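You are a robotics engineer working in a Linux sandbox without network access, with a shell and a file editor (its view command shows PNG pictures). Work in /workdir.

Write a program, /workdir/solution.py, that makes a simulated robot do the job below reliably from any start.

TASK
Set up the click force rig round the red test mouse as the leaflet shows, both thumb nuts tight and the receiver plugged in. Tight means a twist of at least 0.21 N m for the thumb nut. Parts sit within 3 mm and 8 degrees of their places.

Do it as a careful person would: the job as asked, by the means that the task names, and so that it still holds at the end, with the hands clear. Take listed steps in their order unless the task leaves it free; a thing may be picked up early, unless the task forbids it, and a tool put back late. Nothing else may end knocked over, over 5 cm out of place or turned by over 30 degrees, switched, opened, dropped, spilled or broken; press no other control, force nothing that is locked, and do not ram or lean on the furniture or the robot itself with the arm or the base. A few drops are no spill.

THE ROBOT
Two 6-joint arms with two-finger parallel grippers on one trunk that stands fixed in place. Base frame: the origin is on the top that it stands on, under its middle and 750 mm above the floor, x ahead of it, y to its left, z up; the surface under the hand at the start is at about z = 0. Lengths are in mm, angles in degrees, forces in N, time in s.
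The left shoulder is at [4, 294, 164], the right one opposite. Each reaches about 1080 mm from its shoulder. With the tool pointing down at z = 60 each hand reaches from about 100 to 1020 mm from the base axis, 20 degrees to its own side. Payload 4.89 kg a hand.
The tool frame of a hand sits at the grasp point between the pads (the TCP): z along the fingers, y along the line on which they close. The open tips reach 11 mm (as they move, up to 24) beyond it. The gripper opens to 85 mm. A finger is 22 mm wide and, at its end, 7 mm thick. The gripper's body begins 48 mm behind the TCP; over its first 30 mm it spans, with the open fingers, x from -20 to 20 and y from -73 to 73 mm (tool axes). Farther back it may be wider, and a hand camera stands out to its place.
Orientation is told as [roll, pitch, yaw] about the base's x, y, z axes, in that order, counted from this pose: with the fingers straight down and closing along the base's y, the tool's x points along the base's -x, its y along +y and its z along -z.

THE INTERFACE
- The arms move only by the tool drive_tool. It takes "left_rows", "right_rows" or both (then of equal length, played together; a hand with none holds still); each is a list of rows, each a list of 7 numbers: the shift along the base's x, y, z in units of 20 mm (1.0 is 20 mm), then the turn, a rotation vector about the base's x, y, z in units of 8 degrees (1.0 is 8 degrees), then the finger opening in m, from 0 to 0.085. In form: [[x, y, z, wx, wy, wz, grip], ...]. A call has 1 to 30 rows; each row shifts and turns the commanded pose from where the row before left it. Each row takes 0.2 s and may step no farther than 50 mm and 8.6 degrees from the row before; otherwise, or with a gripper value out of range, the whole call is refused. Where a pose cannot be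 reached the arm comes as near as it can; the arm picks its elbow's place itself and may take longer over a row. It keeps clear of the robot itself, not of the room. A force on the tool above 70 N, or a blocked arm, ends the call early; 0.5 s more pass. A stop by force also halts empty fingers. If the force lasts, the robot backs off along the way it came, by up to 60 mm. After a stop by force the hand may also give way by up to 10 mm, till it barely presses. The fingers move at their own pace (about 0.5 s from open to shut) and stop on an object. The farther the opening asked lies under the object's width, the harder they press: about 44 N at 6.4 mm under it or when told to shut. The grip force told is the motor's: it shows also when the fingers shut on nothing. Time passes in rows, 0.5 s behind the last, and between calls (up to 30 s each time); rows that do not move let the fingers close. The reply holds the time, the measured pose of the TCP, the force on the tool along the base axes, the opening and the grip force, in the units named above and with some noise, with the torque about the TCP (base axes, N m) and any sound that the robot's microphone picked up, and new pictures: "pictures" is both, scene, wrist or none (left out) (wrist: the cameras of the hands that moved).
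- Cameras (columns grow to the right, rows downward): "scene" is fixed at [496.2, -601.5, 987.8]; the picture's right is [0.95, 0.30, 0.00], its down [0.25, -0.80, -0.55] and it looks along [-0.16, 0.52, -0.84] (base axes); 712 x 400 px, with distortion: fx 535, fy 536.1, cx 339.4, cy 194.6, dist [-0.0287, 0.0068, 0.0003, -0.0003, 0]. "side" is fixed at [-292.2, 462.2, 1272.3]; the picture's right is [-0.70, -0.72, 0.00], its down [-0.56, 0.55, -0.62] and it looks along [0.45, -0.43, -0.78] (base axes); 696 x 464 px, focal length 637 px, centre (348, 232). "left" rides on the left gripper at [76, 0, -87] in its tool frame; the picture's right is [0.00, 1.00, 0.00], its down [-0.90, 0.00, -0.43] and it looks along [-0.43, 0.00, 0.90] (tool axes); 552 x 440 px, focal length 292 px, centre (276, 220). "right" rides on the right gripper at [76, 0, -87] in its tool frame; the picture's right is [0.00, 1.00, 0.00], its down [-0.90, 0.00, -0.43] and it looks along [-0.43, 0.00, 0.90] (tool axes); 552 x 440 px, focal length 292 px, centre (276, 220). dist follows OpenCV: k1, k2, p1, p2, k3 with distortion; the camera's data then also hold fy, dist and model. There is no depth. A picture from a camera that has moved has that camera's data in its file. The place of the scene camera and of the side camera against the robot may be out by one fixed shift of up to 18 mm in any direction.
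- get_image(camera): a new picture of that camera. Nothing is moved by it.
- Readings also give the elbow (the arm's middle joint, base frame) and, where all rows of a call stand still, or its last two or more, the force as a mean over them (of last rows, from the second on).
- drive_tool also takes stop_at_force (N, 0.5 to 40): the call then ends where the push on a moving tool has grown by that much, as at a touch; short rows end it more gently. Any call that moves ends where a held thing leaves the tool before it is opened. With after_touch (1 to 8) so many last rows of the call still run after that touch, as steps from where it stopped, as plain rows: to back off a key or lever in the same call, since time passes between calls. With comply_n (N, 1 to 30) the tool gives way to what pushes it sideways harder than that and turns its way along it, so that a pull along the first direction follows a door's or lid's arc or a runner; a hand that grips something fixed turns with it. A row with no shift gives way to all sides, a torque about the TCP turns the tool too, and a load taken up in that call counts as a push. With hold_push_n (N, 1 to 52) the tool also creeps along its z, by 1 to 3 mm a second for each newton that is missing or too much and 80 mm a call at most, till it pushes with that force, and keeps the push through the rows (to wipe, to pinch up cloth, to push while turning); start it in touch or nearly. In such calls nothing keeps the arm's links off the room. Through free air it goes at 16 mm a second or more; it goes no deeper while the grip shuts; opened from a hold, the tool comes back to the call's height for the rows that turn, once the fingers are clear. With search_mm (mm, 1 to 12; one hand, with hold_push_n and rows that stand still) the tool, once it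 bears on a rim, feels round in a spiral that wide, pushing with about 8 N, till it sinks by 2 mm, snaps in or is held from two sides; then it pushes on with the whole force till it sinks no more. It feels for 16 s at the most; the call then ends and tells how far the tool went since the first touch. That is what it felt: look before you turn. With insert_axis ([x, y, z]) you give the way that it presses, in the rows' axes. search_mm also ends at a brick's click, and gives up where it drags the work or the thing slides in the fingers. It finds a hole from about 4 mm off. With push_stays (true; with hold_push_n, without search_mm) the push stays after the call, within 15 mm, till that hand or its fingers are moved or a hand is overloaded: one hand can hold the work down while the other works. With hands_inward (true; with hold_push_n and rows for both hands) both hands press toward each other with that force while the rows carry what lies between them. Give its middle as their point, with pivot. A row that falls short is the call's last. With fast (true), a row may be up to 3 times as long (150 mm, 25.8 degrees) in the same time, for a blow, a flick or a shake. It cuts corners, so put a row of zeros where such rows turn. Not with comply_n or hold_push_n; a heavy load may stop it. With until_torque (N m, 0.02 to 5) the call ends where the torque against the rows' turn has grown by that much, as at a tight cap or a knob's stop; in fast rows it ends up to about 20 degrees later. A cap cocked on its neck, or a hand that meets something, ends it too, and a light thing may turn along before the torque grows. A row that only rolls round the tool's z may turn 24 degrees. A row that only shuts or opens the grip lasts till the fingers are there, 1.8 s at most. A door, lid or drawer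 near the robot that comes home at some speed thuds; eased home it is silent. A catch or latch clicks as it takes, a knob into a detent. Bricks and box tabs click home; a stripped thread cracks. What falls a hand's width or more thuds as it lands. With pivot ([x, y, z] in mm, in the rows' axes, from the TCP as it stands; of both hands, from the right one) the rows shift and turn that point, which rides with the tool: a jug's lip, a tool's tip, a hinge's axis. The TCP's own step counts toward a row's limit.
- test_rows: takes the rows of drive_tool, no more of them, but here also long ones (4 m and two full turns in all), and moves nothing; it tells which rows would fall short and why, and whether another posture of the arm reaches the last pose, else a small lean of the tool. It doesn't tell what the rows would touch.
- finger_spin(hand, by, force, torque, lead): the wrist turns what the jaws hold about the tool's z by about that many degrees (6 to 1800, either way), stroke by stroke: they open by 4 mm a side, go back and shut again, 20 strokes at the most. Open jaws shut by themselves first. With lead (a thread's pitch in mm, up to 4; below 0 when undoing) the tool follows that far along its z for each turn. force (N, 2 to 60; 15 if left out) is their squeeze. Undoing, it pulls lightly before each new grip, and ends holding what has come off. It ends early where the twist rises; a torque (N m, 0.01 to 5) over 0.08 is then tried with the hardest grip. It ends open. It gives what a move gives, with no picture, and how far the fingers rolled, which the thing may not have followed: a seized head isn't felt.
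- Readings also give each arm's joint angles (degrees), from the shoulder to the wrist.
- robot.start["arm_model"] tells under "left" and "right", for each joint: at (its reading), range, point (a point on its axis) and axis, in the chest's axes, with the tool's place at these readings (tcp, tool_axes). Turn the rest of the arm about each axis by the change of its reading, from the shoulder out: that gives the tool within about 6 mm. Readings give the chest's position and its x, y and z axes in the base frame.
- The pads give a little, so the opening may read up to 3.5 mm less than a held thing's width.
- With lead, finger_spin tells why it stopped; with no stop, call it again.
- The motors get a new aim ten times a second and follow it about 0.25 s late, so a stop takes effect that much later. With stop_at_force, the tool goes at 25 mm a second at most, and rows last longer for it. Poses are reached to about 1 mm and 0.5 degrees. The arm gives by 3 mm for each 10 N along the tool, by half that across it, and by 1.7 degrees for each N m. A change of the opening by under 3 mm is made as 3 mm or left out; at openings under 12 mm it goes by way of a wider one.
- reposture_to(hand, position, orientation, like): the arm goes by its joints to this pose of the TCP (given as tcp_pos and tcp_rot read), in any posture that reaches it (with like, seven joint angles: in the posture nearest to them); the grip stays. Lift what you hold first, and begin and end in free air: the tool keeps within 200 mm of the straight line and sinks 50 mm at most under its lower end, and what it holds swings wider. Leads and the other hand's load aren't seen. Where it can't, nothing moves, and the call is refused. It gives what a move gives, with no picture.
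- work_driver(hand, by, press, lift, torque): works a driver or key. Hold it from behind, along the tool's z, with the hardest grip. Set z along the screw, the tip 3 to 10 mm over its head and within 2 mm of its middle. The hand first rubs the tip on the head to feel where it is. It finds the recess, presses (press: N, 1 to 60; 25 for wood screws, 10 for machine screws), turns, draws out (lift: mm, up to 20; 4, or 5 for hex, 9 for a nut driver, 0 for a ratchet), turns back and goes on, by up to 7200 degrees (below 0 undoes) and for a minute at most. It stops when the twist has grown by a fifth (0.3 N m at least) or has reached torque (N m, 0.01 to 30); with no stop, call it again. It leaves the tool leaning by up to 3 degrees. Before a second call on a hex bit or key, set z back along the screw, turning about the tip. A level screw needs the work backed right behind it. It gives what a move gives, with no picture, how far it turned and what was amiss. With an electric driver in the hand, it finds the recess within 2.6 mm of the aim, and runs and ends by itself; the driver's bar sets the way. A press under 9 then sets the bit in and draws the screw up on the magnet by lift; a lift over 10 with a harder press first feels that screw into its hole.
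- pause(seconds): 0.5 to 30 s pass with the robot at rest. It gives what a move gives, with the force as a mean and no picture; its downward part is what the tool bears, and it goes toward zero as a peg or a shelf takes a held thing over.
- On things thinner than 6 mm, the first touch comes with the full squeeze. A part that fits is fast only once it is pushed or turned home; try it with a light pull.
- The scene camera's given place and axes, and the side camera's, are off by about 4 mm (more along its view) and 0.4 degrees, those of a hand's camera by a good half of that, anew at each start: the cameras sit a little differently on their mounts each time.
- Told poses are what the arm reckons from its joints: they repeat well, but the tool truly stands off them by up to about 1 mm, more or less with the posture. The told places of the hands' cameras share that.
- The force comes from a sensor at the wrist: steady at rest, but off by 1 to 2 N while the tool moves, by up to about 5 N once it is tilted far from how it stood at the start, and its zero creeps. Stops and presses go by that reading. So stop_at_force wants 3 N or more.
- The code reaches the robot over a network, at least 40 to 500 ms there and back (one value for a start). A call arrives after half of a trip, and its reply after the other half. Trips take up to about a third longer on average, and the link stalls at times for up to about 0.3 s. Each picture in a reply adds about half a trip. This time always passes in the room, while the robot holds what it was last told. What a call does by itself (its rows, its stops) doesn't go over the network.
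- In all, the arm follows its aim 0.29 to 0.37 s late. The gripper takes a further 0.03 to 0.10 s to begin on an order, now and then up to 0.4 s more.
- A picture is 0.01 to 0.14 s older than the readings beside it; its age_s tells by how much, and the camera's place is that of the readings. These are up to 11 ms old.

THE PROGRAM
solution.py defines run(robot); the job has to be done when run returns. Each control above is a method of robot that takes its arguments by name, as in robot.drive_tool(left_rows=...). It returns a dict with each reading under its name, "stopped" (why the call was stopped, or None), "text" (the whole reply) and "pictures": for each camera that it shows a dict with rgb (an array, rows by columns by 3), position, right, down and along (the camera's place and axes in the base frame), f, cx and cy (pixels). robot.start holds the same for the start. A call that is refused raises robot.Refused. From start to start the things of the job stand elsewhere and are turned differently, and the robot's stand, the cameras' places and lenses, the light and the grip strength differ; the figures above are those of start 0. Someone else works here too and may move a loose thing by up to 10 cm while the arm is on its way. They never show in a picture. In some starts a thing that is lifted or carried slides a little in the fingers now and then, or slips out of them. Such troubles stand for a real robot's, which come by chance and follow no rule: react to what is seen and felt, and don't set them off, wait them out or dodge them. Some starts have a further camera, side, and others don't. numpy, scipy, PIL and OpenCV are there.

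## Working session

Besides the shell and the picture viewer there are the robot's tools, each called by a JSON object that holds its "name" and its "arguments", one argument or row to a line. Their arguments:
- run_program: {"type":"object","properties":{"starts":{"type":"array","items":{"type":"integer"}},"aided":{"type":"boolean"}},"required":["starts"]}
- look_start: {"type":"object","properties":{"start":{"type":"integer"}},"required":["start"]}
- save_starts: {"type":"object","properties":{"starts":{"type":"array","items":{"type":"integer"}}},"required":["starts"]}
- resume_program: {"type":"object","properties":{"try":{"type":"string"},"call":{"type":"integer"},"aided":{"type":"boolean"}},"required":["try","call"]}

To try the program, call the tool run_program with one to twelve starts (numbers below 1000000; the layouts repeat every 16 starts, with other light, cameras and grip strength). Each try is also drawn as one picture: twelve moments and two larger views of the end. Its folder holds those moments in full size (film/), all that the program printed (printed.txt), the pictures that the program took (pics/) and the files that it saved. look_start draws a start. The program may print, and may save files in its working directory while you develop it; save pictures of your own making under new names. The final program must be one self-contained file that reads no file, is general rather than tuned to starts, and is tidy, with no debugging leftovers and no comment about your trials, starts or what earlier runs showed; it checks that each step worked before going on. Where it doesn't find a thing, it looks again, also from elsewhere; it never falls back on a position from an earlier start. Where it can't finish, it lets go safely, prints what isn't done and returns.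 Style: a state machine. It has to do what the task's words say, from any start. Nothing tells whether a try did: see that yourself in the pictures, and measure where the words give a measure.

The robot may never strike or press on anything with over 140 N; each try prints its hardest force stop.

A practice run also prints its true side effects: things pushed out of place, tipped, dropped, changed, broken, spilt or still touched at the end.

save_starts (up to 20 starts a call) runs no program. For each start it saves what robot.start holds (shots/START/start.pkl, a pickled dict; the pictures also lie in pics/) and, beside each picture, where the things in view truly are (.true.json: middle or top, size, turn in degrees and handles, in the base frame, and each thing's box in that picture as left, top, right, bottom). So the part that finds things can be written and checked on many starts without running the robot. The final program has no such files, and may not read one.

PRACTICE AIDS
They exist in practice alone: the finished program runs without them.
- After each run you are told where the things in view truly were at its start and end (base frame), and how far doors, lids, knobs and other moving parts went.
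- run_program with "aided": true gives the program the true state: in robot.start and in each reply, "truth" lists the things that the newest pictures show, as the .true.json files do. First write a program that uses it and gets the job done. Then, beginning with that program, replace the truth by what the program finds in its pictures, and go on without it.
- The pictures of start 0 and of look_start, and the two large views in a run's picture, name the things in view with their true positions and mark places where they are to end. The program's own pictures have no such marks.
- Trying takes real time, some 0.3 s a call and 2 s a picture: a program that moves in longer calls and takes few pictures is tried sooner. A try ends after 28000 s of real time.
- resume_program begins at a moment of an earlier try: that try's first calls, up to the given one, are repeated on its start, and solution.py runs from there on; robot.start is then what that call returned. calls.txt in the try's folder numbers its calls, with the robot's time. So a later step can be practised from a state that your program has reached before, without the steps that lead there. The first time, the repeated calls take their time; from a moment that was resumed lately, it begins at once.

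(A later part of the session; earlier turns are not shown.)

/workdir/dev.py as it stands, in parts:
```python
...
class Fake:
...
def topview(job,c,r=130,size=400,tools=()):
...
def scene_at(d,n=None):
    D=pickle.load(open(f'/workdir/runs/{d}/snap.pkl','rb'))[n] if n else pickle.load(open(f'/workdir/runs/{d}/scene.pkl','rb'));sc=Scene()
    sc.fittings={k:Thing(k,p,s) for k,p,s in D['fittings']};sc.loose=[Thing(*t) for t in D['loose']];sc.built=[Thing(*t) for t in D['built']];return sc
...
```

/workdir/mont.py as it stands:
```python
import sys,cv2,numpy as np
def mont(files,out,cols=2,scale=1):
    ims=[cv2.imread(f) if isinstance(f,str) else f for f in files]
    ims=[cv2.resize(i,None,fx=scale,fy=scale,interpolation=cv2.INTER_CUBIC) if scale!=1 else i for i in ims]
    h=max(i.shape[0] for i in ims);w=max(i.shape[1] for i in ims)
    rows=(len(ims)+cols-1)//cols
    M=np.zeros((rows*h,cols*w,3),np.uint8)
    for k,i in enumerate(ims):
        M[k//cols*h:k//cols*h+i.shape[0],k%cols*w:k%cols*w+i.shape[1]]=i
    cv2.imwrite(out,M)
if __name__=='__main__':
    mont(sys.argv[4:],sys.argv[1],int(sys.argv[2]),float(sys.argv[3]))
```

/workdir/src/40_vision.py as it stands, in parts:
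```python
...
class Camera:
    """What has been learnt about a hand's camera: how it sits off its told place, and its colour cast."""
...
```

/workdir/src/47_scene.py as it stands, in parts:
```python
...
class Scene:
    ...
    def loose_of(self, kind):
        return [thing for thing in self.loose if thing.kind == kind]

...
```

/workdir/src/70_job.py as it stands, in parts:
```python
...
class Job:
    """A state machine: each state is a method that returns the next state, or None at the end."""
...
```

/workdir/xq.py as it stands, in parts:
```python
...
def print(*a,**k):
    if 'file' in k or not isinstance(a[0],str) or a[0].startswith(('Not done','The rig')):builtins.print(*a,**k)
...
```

```bash
cd /workdir; sed -n 1,270p src/70_job.py
```

```text
# ---------------------------------------------------------------------------- the job

def tool_for(hand, goal):
    """The tool pose, turned as little as may be, that brings the hand's load to the goal."""
    held, part = hand.aim @ hand.grip, PARTS[hand.load.kind]
    tilt = np.cross(held[:3, 2], goal[:3, 2])
    held = turn(unit(tilt), np.degrees(np.arctan2(np.linalg.norm(tilt), held[:3, 2] @ goal[:3, 2]))) @ held
    if part.symmetry:
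        held = held @ turn(Z, wrapped(rotation_between(held, goal) @ goal[:3, 2], part.symmetry))
    held[:3, 3] = goal[:3, 3]
    return held @ inverse(hand.grip)


class Job:
    """A state machine: each state is a method that returns the next state, or None at the end."""
    PATIENCE = 14  # setbacks at one step before the job is given up

    def __init__(self, robot):
        self.robot, self.scene, self.steps = robot, Scene(), leaflet_steps()
        self.arms = Arms(robot, self.scene)
        self.step, self.plan, self.hand = self.steps[0], None, self.arms.hands[0]
        self.rig = None  # the rig's pose in the latest close views
        self.mouth = self.goal = None  # the poses at which the part in hand enters its place, and ends in it
        self.stray = None  # a part that was found not quite in its place
        self.last_seen = None
        self.surveyed = self.trued = False

    def run(self):
        state = self.survey
        while state:
            note(self, state.__name__)  # DEV
            try:
                following = state()
            except (Trouble, self.robot.Refused) as trouble:
                print(f"{self.step.name}: {trouble}")
                note(self, 'TROUBLE', trouble)  # DEV
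                self.step.failures += 1
                following = {self.give_up: self.finish, self.finish: None}.get(state, self.recover)
            exhausted = self.step.failures >= self.PATIENCE and state not in (self.give_up, self.finish)
            state = self.give_up if exhausted else following
        undone = [step.name for step in self.steps if not step.done]
        print("Not done: " + ", ".join(undone) if undone else "The rig is set up.")

    @property
    def seat(self):
        return self.scene.fittings["plate"].pose @ self.step.seat

    def planner(self, thing):
        return Planner(self.scene, self.arms.hands, thing)

    def steps_of(self, kind):
        return [step for step in self.steps if step.kind == kind]

    def reopen_plungers(self):
        """Both stand on the loose mouse, so that neither can be touched without upsetting the other."""
        self.trued = False
        for step in self.steps_of("plunger"):
            step.reopen()

    def occupy_seat(self):
        self.vacate_seat()
        self.step.part = Thing(self.step.kind, self.seat)
        self.scene.build(self.step.part)

    def vacate_seat(self):
        if self.step.part:
            self.scene.built.remove(self.step.part)
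        self.step.part = None

    # ------------------------------------------------------------------------ finding the parts

    def survey(self):
        """Finds the plate and the leaflet, calibrates the hands' cameras on the plate, and lists the loose parts."""
        hands, fittings = self.arms.hands, self.scene.fittings
        for hand in hands:
            hand.move(raised(hand.aim, max(340 - hand.aim[2, 3], 0)))
        self.arms.rest_both()
        views = {hand: self.arms.look_round(hand, self.step.failures) for hand in hands}
        both = sum(views.values(), [])
        plate, leaflet = find_by_holes("plate", PIN_HOLES, PLATE_TOP, both), find_leaflet(both)
        if not (plate and leaflet):
            raise Trouble(f"the {'leaflet' if plate else 'base plate'} is not in sight")
        fittings.update(plate=plate, leaflet=leaflet)
        for hand in hands[::-1]:
            views[hand] += self.arms.calibrate(hand)
            views[hand] += self.arms.look_from(hand, [tool_pose(apply(leaflet.pose, (50, 280 * hand.outward, 240)), 0, 10)])
            for view in views[hand]:
                view.place(hand.camera.mount_error)
                view.mask_robot()
        both = sum(views.values(), [])
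        fittings["leaflet"] = find_leaflet(both) or leaflet
        self.scene.update(both)
        self.surveyed, self.last_seen = True, plate.centre
        note(self, ' '.join(f'{t.kind[:4]}{t.score:.2f}' for t in sorted(self.scene.things, key=lambda t: t.kind)))  # DEV
        return self.choose

    def choose(self):
        """Takes up the leaflet's next open step, and picks a part and a plan for it."""
        open_steps = [step for step in self.steps if not step.done]
        if not open_steps:
            return self.inspect
        in_the_way = [step for step in self.steps_of("weight") if step.touched and not self.trued]
        self.step = (in_the_way + open_steps)[0]
        if self.step.touched:
            return self.verify
        if self.step.kind == "weight" and not self.trued:
            return self.true_up
        for thing in sorted(self.scene.loose_of(self.step.kind), key=lambda thing: thing.failures / 4 - thing.score):
            self.plan, self.last_seen = self.planner(thing).plan(self.seat), thing.centre
            if self.plan:
                return self.approach
        if any(hand.shunned for hand in self.arms.hands):
            for hand in self.arms.hands:
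                hand.shunned = []
            return self.choose
        return self.search

    def search(self):
        """Looks for a part: where one was last seen, then from high over the bench, then closely all over it."""
        kind, attempt, seen = self.step.kind, self.step.failures, []
        known = self.scene.loose_of(kind)

        def fresh():
            return [thing for thing in self.scene.loose_of(kind) if all(distance(thing.pose, old.pose) > 8 for old in known)]

        def looks():
            yield sum((self.arms.look_at(self.last_seen, 160, 40 * attempt + turned) for turned in (-90, 90)), [])
            for hand in (self.hand, self.hand.other):
                yield self.arms.look_round(hand, attempt)
            for spot in sorted(np.mgrid[40:640:140, -560:561:160, 0:1].reshape(3, -1).T,
                               key=lambda spot: np.linalg.norm(spot - self.last_seen)):
                if np.linalg.norm(spot - self.seat[:3, 3]) < self.scene.work_radius:
                    yield self.arms.look_at(spot, 150, 40 * attempt)

        self.step.failures += 0.5
        for views in filter(None, looks()):
            self.scene.update(views)
            if not any(thing.score > Scene.CERTAIN for thing in fresh()):
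                self.scene.discover_propped(kind, views, sorted(seen, key=lambda view: distance(view.pose, views[0].pose))[:3])
            if fresh():
                return self.choose
            seen += views
        self.step.failures += 4
        self.step.touched = True
        return self.choose

    # ------------------------------------------------------------------------ taking and carrying

    def approach(self):
        """Brings the hand over the part, and makes sure from there that the plan still fits."""
        views = []
        for _ in range(3):
            plan = self.plan
            note(self, ' plan', plan.hand.side, plan.thing.centre, plan.pick.pose[:3, 3], plan.grip[:3, 3], plan.seats, plan.cost, plan.pick.opening)  # DEV
            self.come_over()
            views.append(self.hand.look())
            self.scene.update(views)
            thing = self.scene.nearest(plan.thing, 15)
            if thing is None:
                raise Trouble("the part is no longer where it was seen")
            again = self.planner(thing).plan(self.seat)
            if again is None:
                raise Trouble("there is no room to take the part")
            note(self, ' seen', thing.centre - plan.thing.centre, thing.score, thing.tilt)  # DEV
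            self.plan = again
            if again.hand is plan.hand and np.linalg.norm(rotation_between(plan.pick.pose, again.pick.pose)) < 20:
                return self.grasp
        self.come_over()
        return self.grasp

    def come_over(self):
        plan = self.plan
        self.hand, self.last_seen = plan.hand, plan.thing.centre
        self.hand.opening = plan.pick.opening
        poses = backed_off(plan.pick.pose, Planner.HOVER), plan.pick.pose
        if not (self.arms.reach(self.hand, *poses, plan.put.pose) or self.arms.reach(self.hand, *poses)):
            self.hand.shunned.append(plan.pick.pose)
            raise Trouble("no clear way leads to the part")

    def take_hold(self):
        plan, hand = self.plan, self.hand
        thing, hand.opening = plan.thing, plan.pick.opening
        if thing.failures:
            hand.shunned.append(plan.pick.pose)
        thing.failures += 1
        hand.settle(backed_off(plan.pick.pose, Planner.HOVER - 12))
        if hand.feel(plan.pick.pose, 8, step=4):
            raise Trouble("the fingers met something on their way down")
        hand.set_fingers(plan.hold.width - 9)
        note(self, ' shut', hand.gap, plan.hold.width, hand.pose[:3, 3] - plan.pick.pose[:3, 3], hand.force, hand.reply[hand.side + '_finger_force'])  # DEV
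        if not plan.hold.fills(hand.gap):
            raise Trouble("the fingers did not close on the part")
        view = hand.look()
        thing.pose = view.tool @ plan.grip
        thing.pose[2, 3] = (plan.pick.pose @ plan.grip)[2, 3]
        free = sliding(unit(np.cross(view.tool[:3, 1], Z))) + (turning(thing, Z) if thing.shape.radius > 30 else [])
        found = fit(thing, [view], free, 2, self.scene.things)
        hand.load, hand.grip = thing, inverse(view.tool) @ (found if found.edges > 25 else thing).pose
        self.scene.loose.remove(thing)
        note(self, ' grip', hand.grip[:3, 3] - plan.grip[:3, 3], found.score, found.edges)  # DEV

    def grasp(self):
        self.take_hold()
        if not self.plan.hold.bears:
            return self.drag
        if self.hand.feel(backed_off(self.hand.aim, Planner.HOVER), 25, 6):
            raise Trouble("the part does not come up")
        return self.carry

    def drag(self):
        """Slides the part over the bench, as far toward its freer place as it goes without force."""
        self.hand.feel(raised(self.plan.put.pose, 1), 8, 4)
        self.goal = self.hand.load.pose
        self.goal = upright(self.goal[:3, 3] * (1, 1, 0), heading(self.goal[:3, 0]))
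        return self.release

    def carry(self):
        plan, hand = self.plan, self.hand
        self.goal = plan.put.pose @ plan.grip
        height = max(self.step.depth + 18, 56 - self.goal[2, 3]) if plan.seats else Planner.HOVER
        if not self.arms.reach(hand, raised(plan.put.pose, height), plan.put.pose):
            hand.shunned.append(plan.put.pose)
            raise Trouble("no clear way leads to the part's place")
        return self.align

    def align(self):
        """Looks from just over the part's place at how the part lies in the hand, and where exactly it has to go."""
        hand, step = self.hand, self.step
        views = self.arms.look_twice(hand)
        if not self.plan.hold.fills(hand.gap):
            raise Trouble("the part is no longer in the hand")
        before, hand.grip = hand.grip, grip_in(hand, views)
        if np.abs(apply(hand.grip - before, hand.load.shape.points)).max() > 3:
            raise Trouble("the part has slid in the fingers")
        for view in views:
            view.clear[view.silhouette([Thing(hand.load.kind, view.tool @ hand.grip)], margin=3)] = 0
        if not self.plan.seats:
            self.scene.update(views)
            return self.set_down
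        rig = self.rig = rig_in(self.scene, views)
        self.goal = rig @ step.seat
        self.mouth = raised(self.goal, step.depth)
        if step.guide:
            ideal = rig @ step.guide.seat
            guide = part_on(ideal, step.guide, self.scene, views)
            if guide is None or (step.guide.delicate and guide.tilt > 8):
                self.plan.tries += 1
                if self.plan.tries >= 2:
                    step.guide.reopen()
                    self.reopen_plungers()
                raise Trouble(f"the {step.guide.name} does not show in its place")
            others = [thing for thing in self.scene.things if thing is not step.guide.part]
            found = fit(guide, views, sliding(X, Y, Z), 0, others, within=(self.mouth[:3, 3], 32))
            self.mouth[:3, 3] = apply(found.pose @ inverse(ideal), self.mouth[:3, 3])
            note(self, ' guide', self.mouth[:3, 3] - raised(self.goal, step.depth)[:3, 3], found.pose[:3, 3] - ideal[:3, 3], found.score, found.edges)  # DEV
            self.goal = raised(self.mouth, -step.depth)
            if step.kind == "plunger":
                self.goal = rig @ step.as_set_in
            elif step.kind == "weight":
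                self.goal = raised(rig @ step.guide.as_weighted, (found.pose - ideal)[2, 3]) @ inverse(step.guide.seat) @ step.seat
            else:
                found = fit(Thing(guide.kind, ideal), views, level_freedoms(guide), 1.2, others)
                step.offset = apply(inverse(rig) @ found.pose @ inverse(step.guide.seat) - np.eye(4), step.seat[:3, 3])
                note(self, ' offset', step.offset)  # DEV
        return self.enter

    # ------------------------------------------------------------------------ putting in place

    def set_down(self):
        hand = self.hand
```

```bash
cd /workdir; sed -n 271,540p src/70_job.py
```

```text
        home = tool_for(hand, self.goal)
        hand.settle(raised(home, 45))
        if hand.feel(raised(home, 8), 6, 4):
            hand.shunned.append(self.plan.put.pose)
            raise Trouble("something is in the way on the bench")
        hand.feel(raised(home, -3), 3.5, 0.7)
        note(self, ' down', hand.pose[:3, 3] - home[:3, 3], hand.force)  # DEV
        return self.release

    def enter(self):
        """Starts the part into its hole or onto its post; a plunger is too easily pushed over to feel round on."""
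        hand, step = self.hand, self.step
        mouth, step.touched = tool_for(hand, self.mouth), True
        self.plan.tries += 1
        entered, ahead = min(4.0, (step.depth - step.short) / 2), unit(np.cross(mouth[:3, 1], Z))
        for offset in (0, 1.2, -1.2, 2.4, -2.4) if step.delicate else (0,):
            entry = shift(offset * ahead) @ mouth
            hand.move(raised(entry, 14))
            hand.settle(raised(entry, 4))
            caught = hand.feel(hand.snapped(raised(entry, -6)), 3 if step.delicate else 5, 0.6 if step.delicate else 1.0)
            note(self, ' in', caught, hand.pose[:3, 3] - mouth[:3, 3], hand.force)  # DEV
            if not caught or hand.pose[2, 3] < mouth[2, 3] - entered:
                return self.lower
        if not step.delicate:
            hand.press(6)
            note(self, ' search', hand.pose[:3, 3] - mouth[:3, 3], hand.force, said(hand))  # DEV
            if hand.pose[2, 3] < mouth[2, 3] - entered:
                self.goal = shift((hand.pose - mouth)[:3, 3] * (1, 1, 0)) @ self.goal
                return self.lower
        raise Trouble("the part does not go in")

    def lower(self):
        hand, step = self.hand, self.step
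        home = tool_for(hand, raised(self.goal, step.short))
        caught = hand.pose[2, 3] > home[2, 3] + 6 and hand.feel(hand.snapped(raised(home, 3)), 5, 2.5)
        if not caught and hand.pose[2, 3] > home[2, 3] + 0.5:
            hand.feel(hand.snapped(raised(home, 0 if step.delicate else -3)), 3.5, 0.7)
        note(self, ' down', caught, hand.pose[:3, 3] - home[:3, 3], hand.force)  # DEV
        if hand.pose[2, 3] > home[2, 3] + 1.8 and not (step.delicate or step.kind == "receiver"):
            hand.press(6)
            note(self, ' press', hand.pose[:3, 3] - home[:3, 3], hand.force, said(hand))  # DEV
        return {"receiver": self.plug_in, "bridge": self.set_back, "nut": self.tighten}.get(step.kind, self.release)

    def plug_in(self):
        """Pushes the receiver home; it is fast if it snaps in, or else if it withstands a light pull."""
        hand = self.hand
        hand.press(28)
        note(self, ' plug', hand.pose[:3, 3] - tool_for(hand, self.goal)[:3, 3], hand.force, said(hand))  # DEV
        if "snap" not in hand.heard:
            if not hand.feel(raised(hand.aim, 5), 3, 0.3):
                raise Trouble("the receiver does not catch in its socket")
            hand.press(28)
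        self.step.fastened = True
        return self.release

    def set_back(self):
        """Centres the bridge by rocking it back against its posts; that also makes up for the weights' forward lean."""
        hand, (ahead, aside, _) = self.hand, self.rig[:3, :3].T
        hand.feel(shift(-2.5 * ahead) @ hand.aim, 4, 0.5)
        note(self, ' back', hand.pose[:3, 3] - tool_for(hand, self.goal)[:3, 3], hand.force)  # DEV
        touching = hand.aim
        hand.drive([shift(sway * aside - 3 * ahead) @ touching for sway in np.repeat((0, 3, -3, 2, -2, 1, -1, 0), 3)])
        note(self, ' rocked', hand.pose[:3, 3] - tool_for(hand, self.goal)[:3, 3], hand.force, hand.gap)  # DEV
        hand.set_fingers(self.plan.put.opening)
        hand.move(touching)
        return self.release

    def tighten(self):
        hand = self.hand
        hand.load = None
        for _ in range(5):
            stopped = hand.spin(by=1440, force=20, torque=NUT_TORQUE, lead=THREAD_PITCH)
            note(self, ' spin', hand.pose[:3, 3], hand.gap, said(hand))  # DEV
            if stopped:
                break
        if "rose to the torque" not in stopped:
            raise Trouble("the nut did not come tight")
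        self.step.fastened = True
        return self.release

    def release(self):
        hand, plan = self.hand, self.plan
        hand.load = None
        hand.set_fingers(max(plan.put.opening, hand.opening))
        hand.move(raised(hand.aim, Planner.HOVER), step=12)
        if plan.seats:
            self.occupy_seat()
            self.step.fastened |= self.step.kind == "plunger"
            return self.verify
        self.scene.loose.append(Thing(plan.thing.kind, self.goal))
        self.scene.update([hand.look()])
        self.step.failures += 0.5
        return self.choose

    def true_up(self):
        """Stands the plungers up in their loose guides, by pinching each across the button's slope and then along it."""
        hand, width = self.hand, PARTS["plunger"].holds[0].width
        height, hand.opening = COLLAR_TOP + 4 + tip_reach(width), width + 16
        for step in self.steps_of("plunger"):
            pinches = [step.as_trued @ tool_pose(height * Z, step.side * (DOWNHILL + yaw)) for yaw in range(0, 360, 90)]
            pinches = np.array([pose @ shift(3 * step.side * np.sign(pose[1, 0]) * X) for pose in pinches])
            costs = self.planner(step.part).arm_costs(hand, self.rig @ pinches, width)
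            for index in min(itertools.product((0, 2), (1, 3)), key=lambda pair: costs[list(pair)].sum()):
                if not self.arms.reach(hand, raised(self.rig @ pinches[index], 40)):
                    self.hand = hand.other
                    raise Trouble("no clear way leads to the plunger")
                pose = rig_in(self.scene, [hand.look()]) @ pinches[index]
                hand.settle(raised(pose, 26))
                if hand.feel(hand.snapped(pose), 4, 3):
                    self.reopen_plungers()
                    raise Trouble("the fingers met something on their way down")
                hand.trim(pose, height * Z)
                hand.pinch(width - 4)
                note(self, ' pinch', hand.gap, apply(inverse(pose) @ hand.pose, (0, 0, height)), hand.force)  # DEV
                hand.pinch(width + 16)
                hand.move(raised(hand.aim, 40), step=10)
        self.trued = True
        return self.choose

    # ------------------------------------------------------------------------ checking

    def verify(self):
        """Looks at the step's seat: the part is in place, or it needs another touch, or it is not there."""
        step, spot = self.step, apply(self.seat, SHAPES[self.step.kind].centre)
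        sightings, hand, needed = [], self.hand, 2 if step.kind == "weight" else 1
        may_stay = self.trued if step.kind == "weight" else step.fastened or step.kind not in NEED_FASTENING
        for turned in (-80, 80, 0) if step.kind == "weight" else (0, 70, -70):
            if turned or np.linalg.norm(hand.aim[:3, 3] - spot - Planner.HOVER * Z) > 50:
                hand = self.arms.hover(spot, tool_pose((10, 0, 85)), turned + 40 * np.sin(step.failures)) or hand
            views = self.arms.look_twice(hand)
            self.rig = rig_in(self.scene, views)
            self.goal = self.rig @ step.seat
            part = part_on(self.goal, step, self.scene, views)
            if part:
                sightings.append(inverse(self.rig) @ part.pose)
                part.pose = self.rig @ mean_pose(sightings[-needed:])
                self.occupy_seat()
                step.done = len(sightings) >= needed and sits(part, self.goal) and may_stay
                if step.done:
                    return self.choose
            if len(sightings) > 1:
                break
        if sightings:
            self.stray = Thing(step.kind, self.rig @ mean_pose(sightings[-needed:]))
            step.failures += 1
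            return self.take_off if step.kind == "weight" else self.adjust
        step.touched = step.done = False
        self.vacate_seat()
        self.scene.update(views)
        return self.choose

    def adjust(self):
        """Takes hold again of a part that is on its seat, but not home, not straight or not fast."""
        step, part = self.step, self.stray
        if step.kind != "plunger":
            part.pose = shift(part.centre - apply(self.goal, part.shape.centre)) @ self.goal
        self.vacate_seat()
        self.scene.forget_at(part)
        plan = self.planner(part).plan_to_seat(self.goal)
        if plan is None:
            raise Trouble("there is no room to set the part right")
        self.plan, hand = plan, plan.hand
        self.scene.loose.append(part)
        self.come_over()
        self.take_hold()
        if step.delicate:
            self.goal = self.rig @ step.as_set_in
            hand.feel(shift(6 * part.pose[:3, 2]) @ hand.aim, 5, 0.7)
        hand.feel(raised(tool_for(hand, self.goal), max((part.pose - self.goal)[2, 3], 5 * step.delicate)), 5, 0.7)
        return self.lower

    def take_off(self):
        """Takes a weight that leans too far off again, so that its plunger can be stood up anew."""
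        step, weight, hold = self.step, self.stray, PARTS["weight"].holds[0]
        if self.trued:
            leans_out = step.side * apply(inverse(self.goal), weight.centre)[1] > 0
            step.guide.footing = np.clip(step.guide.footing + (0.15 if leans_out else -0.15), 0.4, 1.0)
            note(self, ' footing', step.guide.footing)  # DEV
        tools = np.array([weight.pose @ tool_pose((0, 2 * step.side, 5 + tip_reach(hold.width)), yaw) for yaw in (90, -90)])
        costs = {(hand, index): cost for hand in self.arms.hands
                 for index, cost in enumerate(self.planner(weight).arm_costs(hand, tools, hold.width))}
        hand, index = min(costs, key=costs.get)
        grip, pick = inverse(tools[index]) @ weight.pose, Stance(tools[index], hold.width + 14, 0)
        self.plan = Plan(hand, weight, hold, grip, pick, replace(pick, pose=self.seat @ inverse(grip)), True, 0)
        self.come_over()
        pose = rig_in(self.scene, [hand.look()]) @ inverse(self.rig) @ pick.pose
        hand.settle(pose @ shift(-26 * Z))
        if hand.feel(pose, 4, 3):
            raise Trouble("the fingers met something on their way down")
        hand.pinch(hold.width - 9)
        note(self, ' pinch', hand.side, hand.gap, hand.force)  # DEV
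        if hand.feel(pose @ shift(-32 * Z), 5, 1.5) or not hold.fills(hand.gap):
            raise Trouble("the weight does not come off")
        hand.load, hand.grip, step.touched = weight, grip, False
        self.vacate_seat()
        self.reopen_plungers()
        hand.move(raised(hand.aim, 25))
        self.plan = self.planner(weight).replan(self.plan, None) or self.plan
        return self.give_up if self.plan.seats else self.carry

    def inspect(self):
        """Looks over the finished rig from both sides, and takes up again any step whose part is out of place."""
        plate, sitting = self.scene.fittings["plate"], set()
        for turned in (-90, 0, 90):
            hand = self.arms.hover(plate.centre, tool_pose((10, 0, 125)), turned)
            views = self.arms.look_twice(hand or self.hand)
            rig = rig_in(self.scene, views)
            for step in set(self.steps) - sitting:
                part = step.kind in ON_SHOW and part_on(rig @ step.seat, step, self.scene, views)
                if step.kind not in ON_SHOW or (part and sits(part, rig @ step.seat)):
                    sitting.add(step)
            if len(sitting) == len(self.steps):
                return self.finish
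        for step in set(self.steps) - sitting:
            step.reopen()
        return self.choose

    # ------------------------------------------------------------------------ setbacks and the end

    def recover(self):
        """Backs straight up; a part still in the hand gets a new plan, by way of the bench after two vain tries."""
        hand, plan, step = self.hand, self.plan, self.step
        reply = self.robot.pause(seconds=1.5)
        for each in self.arms.hands:
            each.read(reply)
        if not self.surveyed:
            return self.survey
        if hand.load and plan.hold.fills(hand.gap):
            clear = self.seat[2, 3] + step.depth + 18 if distance(hand.load.pose, self.seat) < 100 else 0
            lift = max(clear, 56) - lowest(hand.load.pose[None], hand.load.shape.boxes)[0]
            if not hand.feel(raised(hand.aim, max(lift, 1)), 15, 4):
                if plan.tries >= 2 and step.kind == "receiver":
                    step.seat = step.seat @ turn(Z, 180)
                again = self.planner(hand.load).replan(plan, self.seat if plan.seats and plan.tries < 2 else None)
                self.plan = again or plan
                return self.carry if again else self.give_up
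        if hand.load:
            self.last_seen, hand.load = hand.pose[:3, 3], None
            step.touched |= np.linalg.norm((hand.pose - self.seat)[:2, 3]) < 60
        if plan:
            hand.set_fingers(max(plan.hold.width + 7, hand.gap + 4, hand.opening))
        for each in self.arms.hands:
            if Space(self.scene).travel_room(each, [each.aim])[2:4].min() < -2:
                each.feel(raised(each.aim, Planner.HOVER), 15, 5)
        self.scene.update([hand.look()])
        return self.choose

    def give_up(self):
        """Lowers what the hand still holds till it bears on something, and lets go."""
        hand = self.hand
        if hand.load:
            plan = self.planner(hand.load).replan(self.plan, None)
            if plan:
                self.arms.reach(hand, raised(plan.put.pose, Planner.HOVER))
            hand.feel(raised(hand.aim, -hand.aim[2, 3]), 4, 2)
            hand.load = None
            hand.set_fingers(hand.gap + 10)
        if hand.aim[2, 3] < 150:
            hand.feel(raised(hand.aim, Planner.HOVER), 15, 5)
        return self.finish

    def finish(self):
        self.arms.rest_both()
```

```bash
cd /workdir; cat xrec.py xq.py x11.py; cat dev.py ed.py; cat p3.py
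```

```text
import pickle,time,traceback
np.set_printoptions(suppress=True,linewidth=200,precision=2)
LOG=[]
class Rec:
    def __init__(s,r):
        s.r=r;s.start=r.start;s.Refused=r.Refused;s.n=0;s.pics=0;s.keep('start',{},r.start)
    def keep(s,name,kw,d):
        e=dict(d);e['pictures']={c:{k:v for k,v in p.items() if k!='rgb'} for c,p in d.get('pictures',{}).items()};LOG.append((name,kw,e))
    def __getattr__(s,name):
        def call(**kw):
            d=getattr(s.r,name)(**kw);s.n+=1;s.keep(name,kw,d);return d
        return call
def dump(job):
    return dict(fittings=[(t.kind,t.pose.copy(),t.score) for t in job.scene.fittings.values() if t],loose=[(t.kind,t.pose.copy(),t.score) for t in job.scene.loose],built=[(t.kind,t.pose.copy(),t.score) for t in job.scene.built],
                cams={h.side:(h.camera.mount_error,list(h.camera.offsets[:12]),list(h.camera.tints)) for h in job.arms.hands},hands={h.side:(h.aim,h.pose,h.gap,h.load and h.load.kind,h.grip) for h in job.arms.hands})
NOTES=open('notes.txt','w');SNAP={};GRIPS={}
def said(hand):
    t=hand.reply['text'];return ' '.join(l for l in t.split('\n') if not l.startswith(('left','right','clock','chest'))).replace('; the commanded pose is now the measured one','')[:300]
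JOB=[]
def note(job,*a):
    job=JOB[0]
    if a[0] in(' grip',' held'):GRIPS[job.robot.n]=(job.hand.load.kind,job.hand.grip.copy(),a[0])
    if a[0]=='choose':SNAP[job.robot.n]=dict(dump(job),done=[s.done for s in job.steps],offsets=[s.offset for s in job.steps],touched=[s.touched for s in job.steps])
    print(job.robot.n,*([job.step.name] if a[0]=='approach' else []),*[round(float(x),2) if isinstance(x,(float,np.floating)) else x for x in a],file=NOTES,flush=True)
def restore(job,D):
    job.scene.fittings={k:Thing(k,p,s) for k,p,s in D['fittings']};job.scene.loose=[Thing(*t) for t in D['loose']];job.scene.built=[Thing(*t) for t in D['built']]
    for h in job.arms.hands:h.camera=Camera(*D['cams'][h.side]);h.opening=h.gap
    job.scene.built=[]
    for s,d,o,t in zip(job.steps,D['done'],D.get('offsets',[OLD.get(RESUME[0],(-.6,0,0))]*17),D.get('touched',D['done'])):
        s.offset=o;s.touched=t
        if d:job.step=s;job.occupy_seat();s.fastened=s.done=True
OLD={'019_start18':(-.6,-.55,0),'019_start20':(-.68,.38,0),'019_start21':(-.57,.07,0),'019_start23':(-.78,.38,0)}
RESUME=None
def run(robot):
    if RESUME and 'arm_model' not in robot.start:robot.start['arm_model']=pickle.load(open('/workdir/shots/0/start.pkl','rb'))['arm_model']
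    job=Job(Rec(robot));t=time.time();JOB.append(job)
    try:
        if RESUME:
            restore(job,pickle.load(open(f'/workdir/runs/{RESUME[0]}/snap.pkl','rb'))[RESUME[1]]);job.survey=job.choose;job.surveyed=True;job.last_seen=job.scene.fittings['plate'].centre
        job.run()
    except Exception:traceback.print_exc()
    print(job.robot.n,'calls','real',round(time.time()-t),'cpu',round(time.process_time()))
    pickle.dump(dump(job),open('scene.pkl','wb'));pickle.dump(LOG,open('log.pkl','wb'));pickle.dump(GRIPS,open('grips.pkl','wb'));pickle.dump(SNAP,open('snap.pkl','wb'))
import builtins
def print(*a,**k):
    if 'file' in k or not isinstance(a[0],str) or a[0].startswith(('Not done','The rig')):builtins.print(*a,**k)
def true_of(kind):
    for e in LOG[::-1]:
        if 'truth' in e[2]:return ' '.join('%d,%d,%d/%d/%d'%(*t['centre'],t['yaw'],t['tilt']) for t in e[2]['truth'] if kind in t['name'])
verify0,release0,sits0=Job.verify,Job.release,sits;LAST={};REL=['']
def sits(part,seat):
    if part.kind=='weight':LAST[int(seat[1,3]<JOB[0].scene.fittings['plate'].pose[1,3])+1]=(part.centre-apply(seat,part.shape.centre)).round(1)
    return sits0(part,seat)
def release(self):
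    if self.step.kind=='weight' and self.plan.seats:REL[0]=(self.hand.load.centre-apply(self.rig@self.step.seat,(0,0,9))).round(1)
    return release0(self)
def verify(self):
    st=self.step;LAST.clear();fresh=self.trued;nxt=verify0(self)
    if st.kind=='weight' and LAST and fresh:note(0,' RES',st.name[-1],float(st.guide.footing),REL[0],LAST[int(st.name[-1])],'ok' if st.done else 'BAD',true_of('weight'))
    return nxt
Job.verify,Job.release=verify,release
RNG=np.random.default_rng();FATE={};NOW=[None];follow0,carry0,enter0=Hand.follow,Job.carry,Job.enter
def follow(self,poses):
    if not(NOW[0] and self.load):return follow0(self,poses)
    k={'lift':0,'enter':0,'carry':int(len(poses)*RNG.uniform(.3,1))}[NOW[0]];poses=(list(poses)+[poses[-1]]*2)[:k+2]
    rows=self.rows(poses)
    for r in rows[self.side+'_rows'][k:]:r[6]=min(self.gap+10,85)/1000
    self.read(self.robot.drive_tool(**rows));self.aim=self.pose;self.set_fingers(max(self.opening-3,0));note(0,' DROP',NOW[0],self.load.kind,self.pose[:3,3].round(),true_of(self.load.kind));NOW[0]=None
    raise Trouble('test drop')
def carry(self):
    if self.step not in FATE and self.plan.seats:FATE[self.step]=RNG.choice(['lift','carry','enter'],p=[.2,.55,.25]) if RNG.random()<CHANCE.get(self.step.kind,.6) else None
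    if FATE.get(self.step) in('lift','carry'):NOW[0],FATE[self.step]=FATE[self.step],None
    return carry0(self)
def enter(self):
    if FATE.get(self.step)=='enter':NOW[0],FATE[self.step]='enter',None
    return enter0(self)
Hand.follow,Job.carry,Job.enter=follow,carry,enter;CHANCE=dict(pin=.25);Job.PATIENCE=10
import pickle,re,glob,collections,time,sys,json
for _f in sorted(glob.glob('/workdir/src/*.py')):exec(compile(open(_f).read(),_f,'exec'))
from mont import mont
np.set_printoptions(suppress=True,linewidth=200,precision=2)
_S0=pickle.load(open('/workdir/shots/0/start.pkl','rb'))
LK={s:Linkage(_S0['arm_model'][s],_S0['chest position']) for s in ('left','right')}
def pose_of(d,side):
    P=shift(d[side+'_tcp_pos']);P[:3,:3]=Rotation.from_euler('xyz',d[side+'_tcp_rot'],degrees=True).as_matrix()@np.diag([-1.,1,-1]);return P
FH=Camera
def views_of(path,H=None):
    H=H or {'left':Camera(),'right':Camera()};out=[]
    for d in pickle.load(open(path,'rb')):
        for c,p in d['pictures'].items():
            balls=[b[0] for s in LK for n,b in LK[s].solve(pose_of(d,s)[None],d[s+'_finger_gap'])[1].items() if s!=c or n not in('hand','wrist')]
            v=View(p,H[c],d[c+'_tcp_pos'],d[c+'_finger_gap'],np.vstack(balls));v.side=c;v.d=d;out.append(v)
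    return out
def bgr(v):
    im=v.image-6;return np.ascontiguousarray(np.clip(im*120/np.median(im[:250]),0,255).astype(np.uint8)[:,:,::-1])
def overlay(v,things,others=(),crop=None,s=4,size=None):
    im=bgr(v);im[v.clear==0]=im[v.clear==0]*np.array([1,1,.8])+np.array([0,0,40])
    if crop is None:x0,y0,w,h=0,0,552,440
    else:
        c=v.project(crop[0]);r=int(crop[1]*v.scale(crop[0]));x0,y0,w,h=int(c[0])-r,int(c[1])-r,2*r,2*r
        if size:s=size/w
    M=np.array([[s,0,(-x0+.5)*s-.5],[0,s,(-y0+.5)*s-.5]],float);im=cv2.warpAffine(im,M,(int(round(w*s)),int(round(h*s))),flags=cv2.INTER_CUBIC)
    for t in things:
        if t.kind=='mast':continue
        o=Outline(t,v,[x for x in others if x is not t])
        for p in o.pixels@M[:,:2].T+M[:,2]:cv2.circle(im,(int(p[0]*16),int(p[1]*16)),12,(0,255,0),-1,cv2.LINE_AA,4)
    im=np.ascontiguousarray(im[::-1,::-1])
    if crop is None:
        for t in things:
            p=v.project(t.centre)@M[:,:2].T+M[:,2]
            if np.abs(p).max()<3000:cv2.putText(im,'%s %.2f'%(t.kind[:4],t.score),(int(im.shape[1]-p[0])+8,int(im.shape[0]-p[1])-8),0,.4,(0,255,255))
    return im
def fitdims(kind,build,p0,items,free,iters=(4,3,2,1.5,1,1),prior=0.3):
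    """items: list of (Thing,[views],others)"""
    p=np.array(p0,float);sk=Piece.skin;Piece.skin=lambda s:s.points
    for tol in iters:
        SHAPES[kind]=build(p);data=[];sc=[]
        for th,vs,oth in items:
            f=fit(th,vs,free(th),tol if tol>1 else 0,oth);th.pose=f.pose;sc.append(f.score);D=[]
            for v in vs:
                o=Outline(th,v,oth)
                if len(o.points)<8:continue
                off,st=o.scan(3*tol);pull=st*np.exp(-.5*(off/tol)**2);e=o.pixels+o.normals*off[np.arange(len(pull)),pull.argmax(1),None]
                D.append((v,o,e,pull.max(1)))
            data.append(D)
        def res(q):
            SHAPES[kind]=build(q);R=[]
            for (th,vs,oth),D in zip(items,data):
                r=[];J=[]
                for v,o,e,w in D:
                    n=Outline(th,v,oth);d,j=cKDTree(np.c_[n.pixels,n.normals*3]).query(np.c_[o.pixels,o.normals*3])
                    r.append(((e-n.pixels[j])*n.normals[j]).sum(1)*w);J.append(o.slopes(np.array(free(th)),th.centre)*w[:,None])
                if not r:continue
                r=np.concatenate(r);J=np.vstack(J);R.append(r-J@np.linalg.lstsq(J,r,rcond=1e-3)[0])
            return np.concatenate(R)
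        r0=res(p);Jm=np.array([np.clip((res(p+.1*e)-res(p-.1*e))/.2,-6,6) for e in np.eye(len(p))]).T
        p=p-np.linalg.solve(Jm.T@Jm+prior*10*np.eye(len(p)),Jm.T@r0)
    SHAPES[kind]=build(p);Piece.skin=sk;print(kind,p.round(2).tolist(),'score',np.mean(sc).round(2),'rms',r0.std().round(3));return p
KIND={'locating pin':'pin','red test mouse':'mouse','guide bridge':'bridge','spacer':'spacer','guide bush':'bush','plunger':'plunger','ring weight':'weight','thumb nut':'nut','red receiver':'receiver'}
def truths(views):
    out=[]
    for v in views:
        for t in v.d.get('truth',[]):
            if not any(o['name']==t['name'] and np.linalg.norm(np.subtract(o['centre'],t['centre']))<4 for o in out):out.append(t)
    return out
def load_log(d):
    L=pickle.load(open(d+'/log.pkl','rb'));fs=collections.defaultdict(list)
    for f in sorted(glob.glob(d+'/pics/*.png'),key=lambda f:int(f.split('/')[-1].split('_')[0])):fs[f.split('_')[-1][:-4]].append(f)
    for n,kw,e in L:
        for c,p in e['pictures'].items():p['file']=fs[c].pop(0)
    return L
def with_rgb(e):
    e=dict(e);e['pictures']={c:dict(p,rgb=cv2.imread(p['file'])[:,:,::-1].copy()) for c,p in e['pictures'].items()};return e
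class End(BaseException):pass
class Replay:
    class Refused(Exception):pass
    def __init__(s,d,stop=None):s.L=load_log(d);s.start=with_rgb(s.L[0][2]);s.n=0;s.stop=stop
    def __getattr__(s,name):
        def call(**kw):
            s.n+=1
            if s.n>=len(s.L) or s.L[s.n][0]!=name or s.n==s.stop:raise End(s.n)
            return with_rgb(s.L[s.n][2])
        return call
def tail(e):return e['text'].split('chest axes')[-1].split('\n',1)[-1] if '\n' in e['text'].split('chest axes')[-1] else ''
def show_log(L,a=0,b=None):
    for i,(n,kw,e) in list(enumerate(L))[a:b]:
        side=kw.get('hand') or kw.get('camera') or ('left' if 'left_rows' in kw else 'right');r=kw.get(side+'_rows')
        print(i,n[:6],side[0],'' if r is None else (len(r),(np.sum(r,0)[:3]*20).round(1).tolist(),round(r[-1][6]*1000,1)),{k:v for k,v in kw.items() if 'rows' not in k and k not in('hand','camera')} or '',*[e.get(side+k,'') for k in ('_tcp_pos','_tcp_rot','_force','_finger_gap','_finger_force')],e.get('stopped') or '',tail(e)[:400])
class Fake:
    start=_S0
def job_of(d):
    D=pickle.load(open(d+'/scene.pkl','rb'));job=Job(Fake())
    job.scene.fittings={k:Thing(k,p,s) for k,p,s in D['fittings']};job.scene.loose=[Thing(*t) for t in D['loose']];job.scene.built=[Thing(*t) for t in D['built']]
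    for h in job.arms.hands:h.aim,h.pose,h.gap=D['hands'][h.side][:3];h.camera=Camera(*D['cams'][h.side])
    return job
def lean_of(T):return round(np.degrees(np.arctan2(T[2,0],-T[2,2])))
def yaw_of(T):return round(heading(T[:3,1])-90)
def topview(job,c,r=130,size=400,tools=()):
    im=np.full((size,size,3),200,np.uint8);k=size/2/r
    def px(P):return np.c_[size/2-(P[:,1]-c[1])*k,size/2-(P[:,0]-c[0])*k].astype(np.int32)
    for t in job.scene.things:
        for p in t.shape.pieces:cv2.polylines(im,[cv2.convexHull(px(apply(t.pose,p.points)))],True,(0,0,0))
        cv2.putText(im,t.kind[:3],tuple(px(t.centre[None])[0].tolist()),0,.4,(200,0,0))
    for T,g in tools:
        for b in hand_boxes(g):cv2.polylines(im,[cv2.convexHull(px(apply(T,box_corners(*b))))],True,(0,0,255))
    return im
def view_at(L,i,cams):
    n,kw,e=L[i];c=kw['camera'];d=[x[2] for x in L[:i] if 'left_tcp_pos' in x[2]][-1]
    v=View(with_rgb(e)['pictures'][c],Camera(*[np.array(x).tolist() if k else x for k,x in enumerate(cams[c])]),d[c+'_tcp_pos'],d[c+'_finger_gap']);v.side=c;return v
def crop(v,c,r,size=300,things=()):return overlay(v,things,things,(np.array(c,float),r),size=size)
def run_of(d):
    d='/workdir/runs/'+d;return load_log(d),pickle.load(open(d+'/scene.pkl','rb'))['cams']
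def note(*a):pass
def said(h):return ''
def full_view(L,i,cams):
    n,kw,e=L[i];c=kw['camera'];d=[x[2] for x in L[:i] if 'left_tcp_pos' in x[2]][-1]
    balls=[b[0] for s in LK for n,b in LK[s].solve(pose_of(d,s)[None],d[s+'_finger_gap'])[1].items() if s!=c or n not in('hand','wrist')]
    v=View(with_rgb(e)['pictures'][c],Camera(*[np.array(x).tolist() if k else x for k,x in enumerate(cams[c])]),d[c+'_tcp_pos'],d[c+'_finger_gap'],np.vstack(balls+[MAST_POLE]));v.side=c;v.d=e;v.i=i;return v
def survey_views(d,n=46):
    L,C=run_of(d);return [full_view(L,i,C) for i in [i for i in range(min(len(L),n+1)) if L[i][0]=='get_image'][:18]],L
def scene_at(d,n=None):
    D=pickle.load(open(f'/workdir/runs/{d}/snap.pkl','rb'))[n] if n else pickle.load(open(f'/workdir/runs/{d}/scene.pkl','rb'));sc=Scene()
    sc.fittings={k:Thing(k,p,s) for k,p,s in D['fittings']};sc.loose=[Thing(*t) for t in D['loose']];sc.built=[Thing(*t) for t in D['built']];return sc
def layout(n):
    D=pickle.load(open(f'/workdir/scenes/{n}.pkl','rb'));job=Job(Fake())
    job.scene.fittings={k:Thing(k,p,s) for k,p,s in D['fittings']};job.scene.loose=[Thing(*t) for t in D['loose']]
    for h in job.arms.hands:h.aim=h.pose=h.parks[0]
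    return job
import glob
def sub(*pairs):
    for old,new in zip(pairs[::2],pairs[1::2]):
        hits=[f for f in sorted(glob.glob('/workdir/src/*.py')) if old in open(f).read()]
        assert len(hits)==1 and open(hits[0]).read().count(old)==1,(len(hits),old)
        s=open(hits[0]).read().replace(old,new);open(hits[0],'w').write(s)
def between(a,b,new):
    hits=[f for f in sorted(glob.glob('/workdir/src/*.py')) if a in open(f).read()];assert len(hits)==1,(hits,a)
    s=open(hits[0]).read();assert s.count(a)==1,a;i=s.index(a);j=len(s) if b is None else s.index(b,i+1);open(hits[0],'w').write(s[:i]+new+s[j:])
from dev import *
for n in map(int,sys.argv[1:]):
    job=layout(n);out=[];t=time.time()
    for s in job.steps:
        job.step=s
        for k in range(4):
            p=None
            for th in sorted(job.scene.loose_of(s.kind),key=lambda t:-t.score):
                p=job.planner(th).plan(job.seat)
                if p:break
            if not p:out.append(s.name+' NONE');break
            if p.pick.cost>3 or not p.seats or p.put.cost>4:out.append('%s%s %.1f/%.1f/%.1f l%d m%.1f'%(s.name[-8:],'' if p.seats else '(down)' if p.hold.bears else '(drag)',p.pick.cost,p.put.cost,p.cost,lean_of(p.pick.pose),(p.pick.opening-p.hold.width)/2))
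            job.scene.loose.remove(th)
            if p.seats:job.occupy_seat();break
            job.scene.loose.append(Thing(s.kind,p.put.pose@p.grip))
    print(n,round(time.time()-t),'; '.join(out))
```

```bash
cd /workdir; export OMP_NUM_THREADS=1; cp -r src src_b26; cat > n1.py <<'E'
from dev import *
CASES=[('026_start32',204,'mouse'),('026_start34',142,'pin'),('026_start46',130,'pin'),('026_start44',142,'pin'),('026_start35',569,'bush')]
def job_at(d,n):
    S=pickle.load(open(f'/workdir/runs/{d}/snap.pkl','rb'));n=min(k for k in S if k>=n);D=S[n];job=Job(Fake());sc=scene_at(d,n)
    job.scene.fittings,job.scene.loose,job.scene.built=sc.fittings,sc.loose,sc.built
    for h in job.arms.hands:h.aim,h.pose,h.gap=D['hands'][h.side][:3];h.camera=Camera(*D['cams'][h.side])
    job.step=[s for s,dn in zip(job.steps,D['done']) if not dn][0];return job
if __name__=='__main__':
    ims=[]
    for d,n,kind in CASES:
        job=job_at(d,n)
        for t in job.scene.loose_of(kind):
            print(d,job.step.name,t.centre,t.tilt,t.score)
        t=job.scene.loose_of(kind)[0]
        ims.append(topview(job,t.centre,90,400))
    ims.append(ims[0]*0)
    cv2.imwrite('v/n1.png',np.vstack([np.hstack(ims[:3]),np.hstack(ims[3:])]))
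E
python n1.py
```

```text
026_start32 mouse [ 381.04 -134.41   40.5 ] 19.963313874573256 0.722533287779255
026_start34 locating pin 4 [462.49  52.45   6.  ] 90.0 0.8816358008848146
026_start46 locating pin 4 [185.77   8.12   6.  ] 90.0 0.8406231726700285
026_start44 locating pin 4 [459.04 171.78   6.  ] 90.0 0.8024842645941119
026_start35 bush 2 [ 300.37 -141.37   24.  ] 180.0 0.9050310622711145
```

View /workdir/v/n1.png

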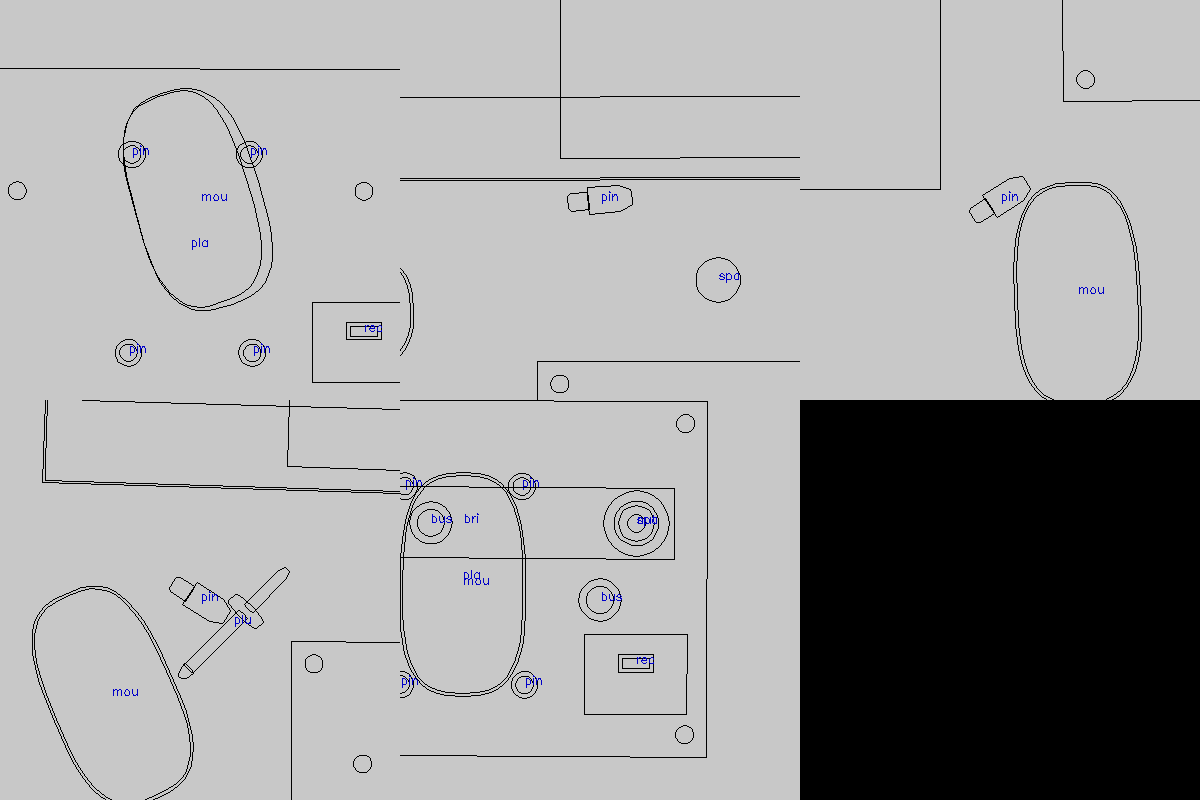

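```bash
cd /workdir; export OMP_NUM_THREADS=1; for d in runs/026*; do if grep -q "DROP.*receiver" $d/notes.txt; then echo $d; grep -E "DROP.*receiver|plug \[" $d/notes.txt | cut -c1-200; fi; done; cat > n2.py <<'E'
from dev import *
for d in sorted(glob.glob('runs/02[3-6]*')):
    L=pickle.load(open(d+'/log.pkl','rb'))
    r=[t for e in L for t in e[2].get('truth',[]) if 'red receiver' in t['name']]
    if r:print(d[5:],r[0]['yaw'],r[0]['tilt'],'->',r[-1]['yaw'],r[-1]['tilt'],r[-1]['centre'][2],end=' | ')
E
python n2.py
```

```text
runs/026_start33
201  DROP carry receiver [ 321. -158.   96.] 354,-241,4/53/90
260  plug [-2.    0.5  -0.02] [-0.28  0.07  8.14] the left tool went since the first touch: [-1.8, 0.6, -5.7] heard: snap stopped in row 4 (left hand): it sank and bears again, or is held from two sid
runs/026_start36
180  DROP carry receiver [ 321. -158.   96.] 328,-206,16/-58/45
runs/026_start37
170  DROP carry receiver [ 323. -157.   96.] 233,-171,4/-89/90
226  plug [-1.32 -3.35  0.44] [ 0.68 -0.21  6.8 ] the left tool went since the first touch: [-1.5, -3.2, -4.4]
249  plug [-0.05 -0.66 -3.3 ] [-0.53 -0.29  9.96] the left tool went since the first touch: [-0.7, 0.0, -6.6] heard: snap stopped in row 4 (left hand): it sank and bears again, or is held from two sid
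runs/026_start42
155  DROP enter receiver [ 321. -108.   87.] 323,-52,22/88/90
023_start20 -90.0 1 -> -90.0 1 38.0 | 024_start20 -90.0 1 -> -90.0 1 38.0 | 025_start16 -89.0 0 -> -90.0 1 38.0 | 025_start17 -72.0 0 -> -89.0 1 38.0 | 025_start19 -73.0 0 -> -90.0 0 37.0 | 025_start21 -95.0 0 -> -90.0 1 38.0 | 025_start24 -91.0 0 -> -90.0 1 38.0 | 025_start26 -68.0 0 -> -90.0 2 38.0 | 025_start28 -91.0 0 -> -90.0 1 38.0 | 025_start29 -68.0 0 -> -90.0 2 38.0 | 026_start32 -89.0 0 -> -90.0 2 38.0 | 026_start33 -72.0 0 -> -90.0 2 38.0 | 026_start34 -74.0 0 -> -74.0 0 26.0 | 026_start35 -73.0 0 -> -90.0 0 38.0 | 026_start36 -65.0 0 -> -58.0 45 16.0 | 026_start37 -95.0 0 -> -90.0 0 37.0 | 026_start39 -120.0 0 -> -90.0 1 38.0 | 026_start40 -91.0 0 -> -90.0 1 38.0 | 026_start42 -68.0 0 -> 88.0 90 22.0 | 026_start43 -74.0 0 -> -90.0 0 37.0 | 026_start44 -91.0 0 -> -91.0 0 26.0 | 026_start46 -93.0 0 -> -93.0 0 26.0 | 
```

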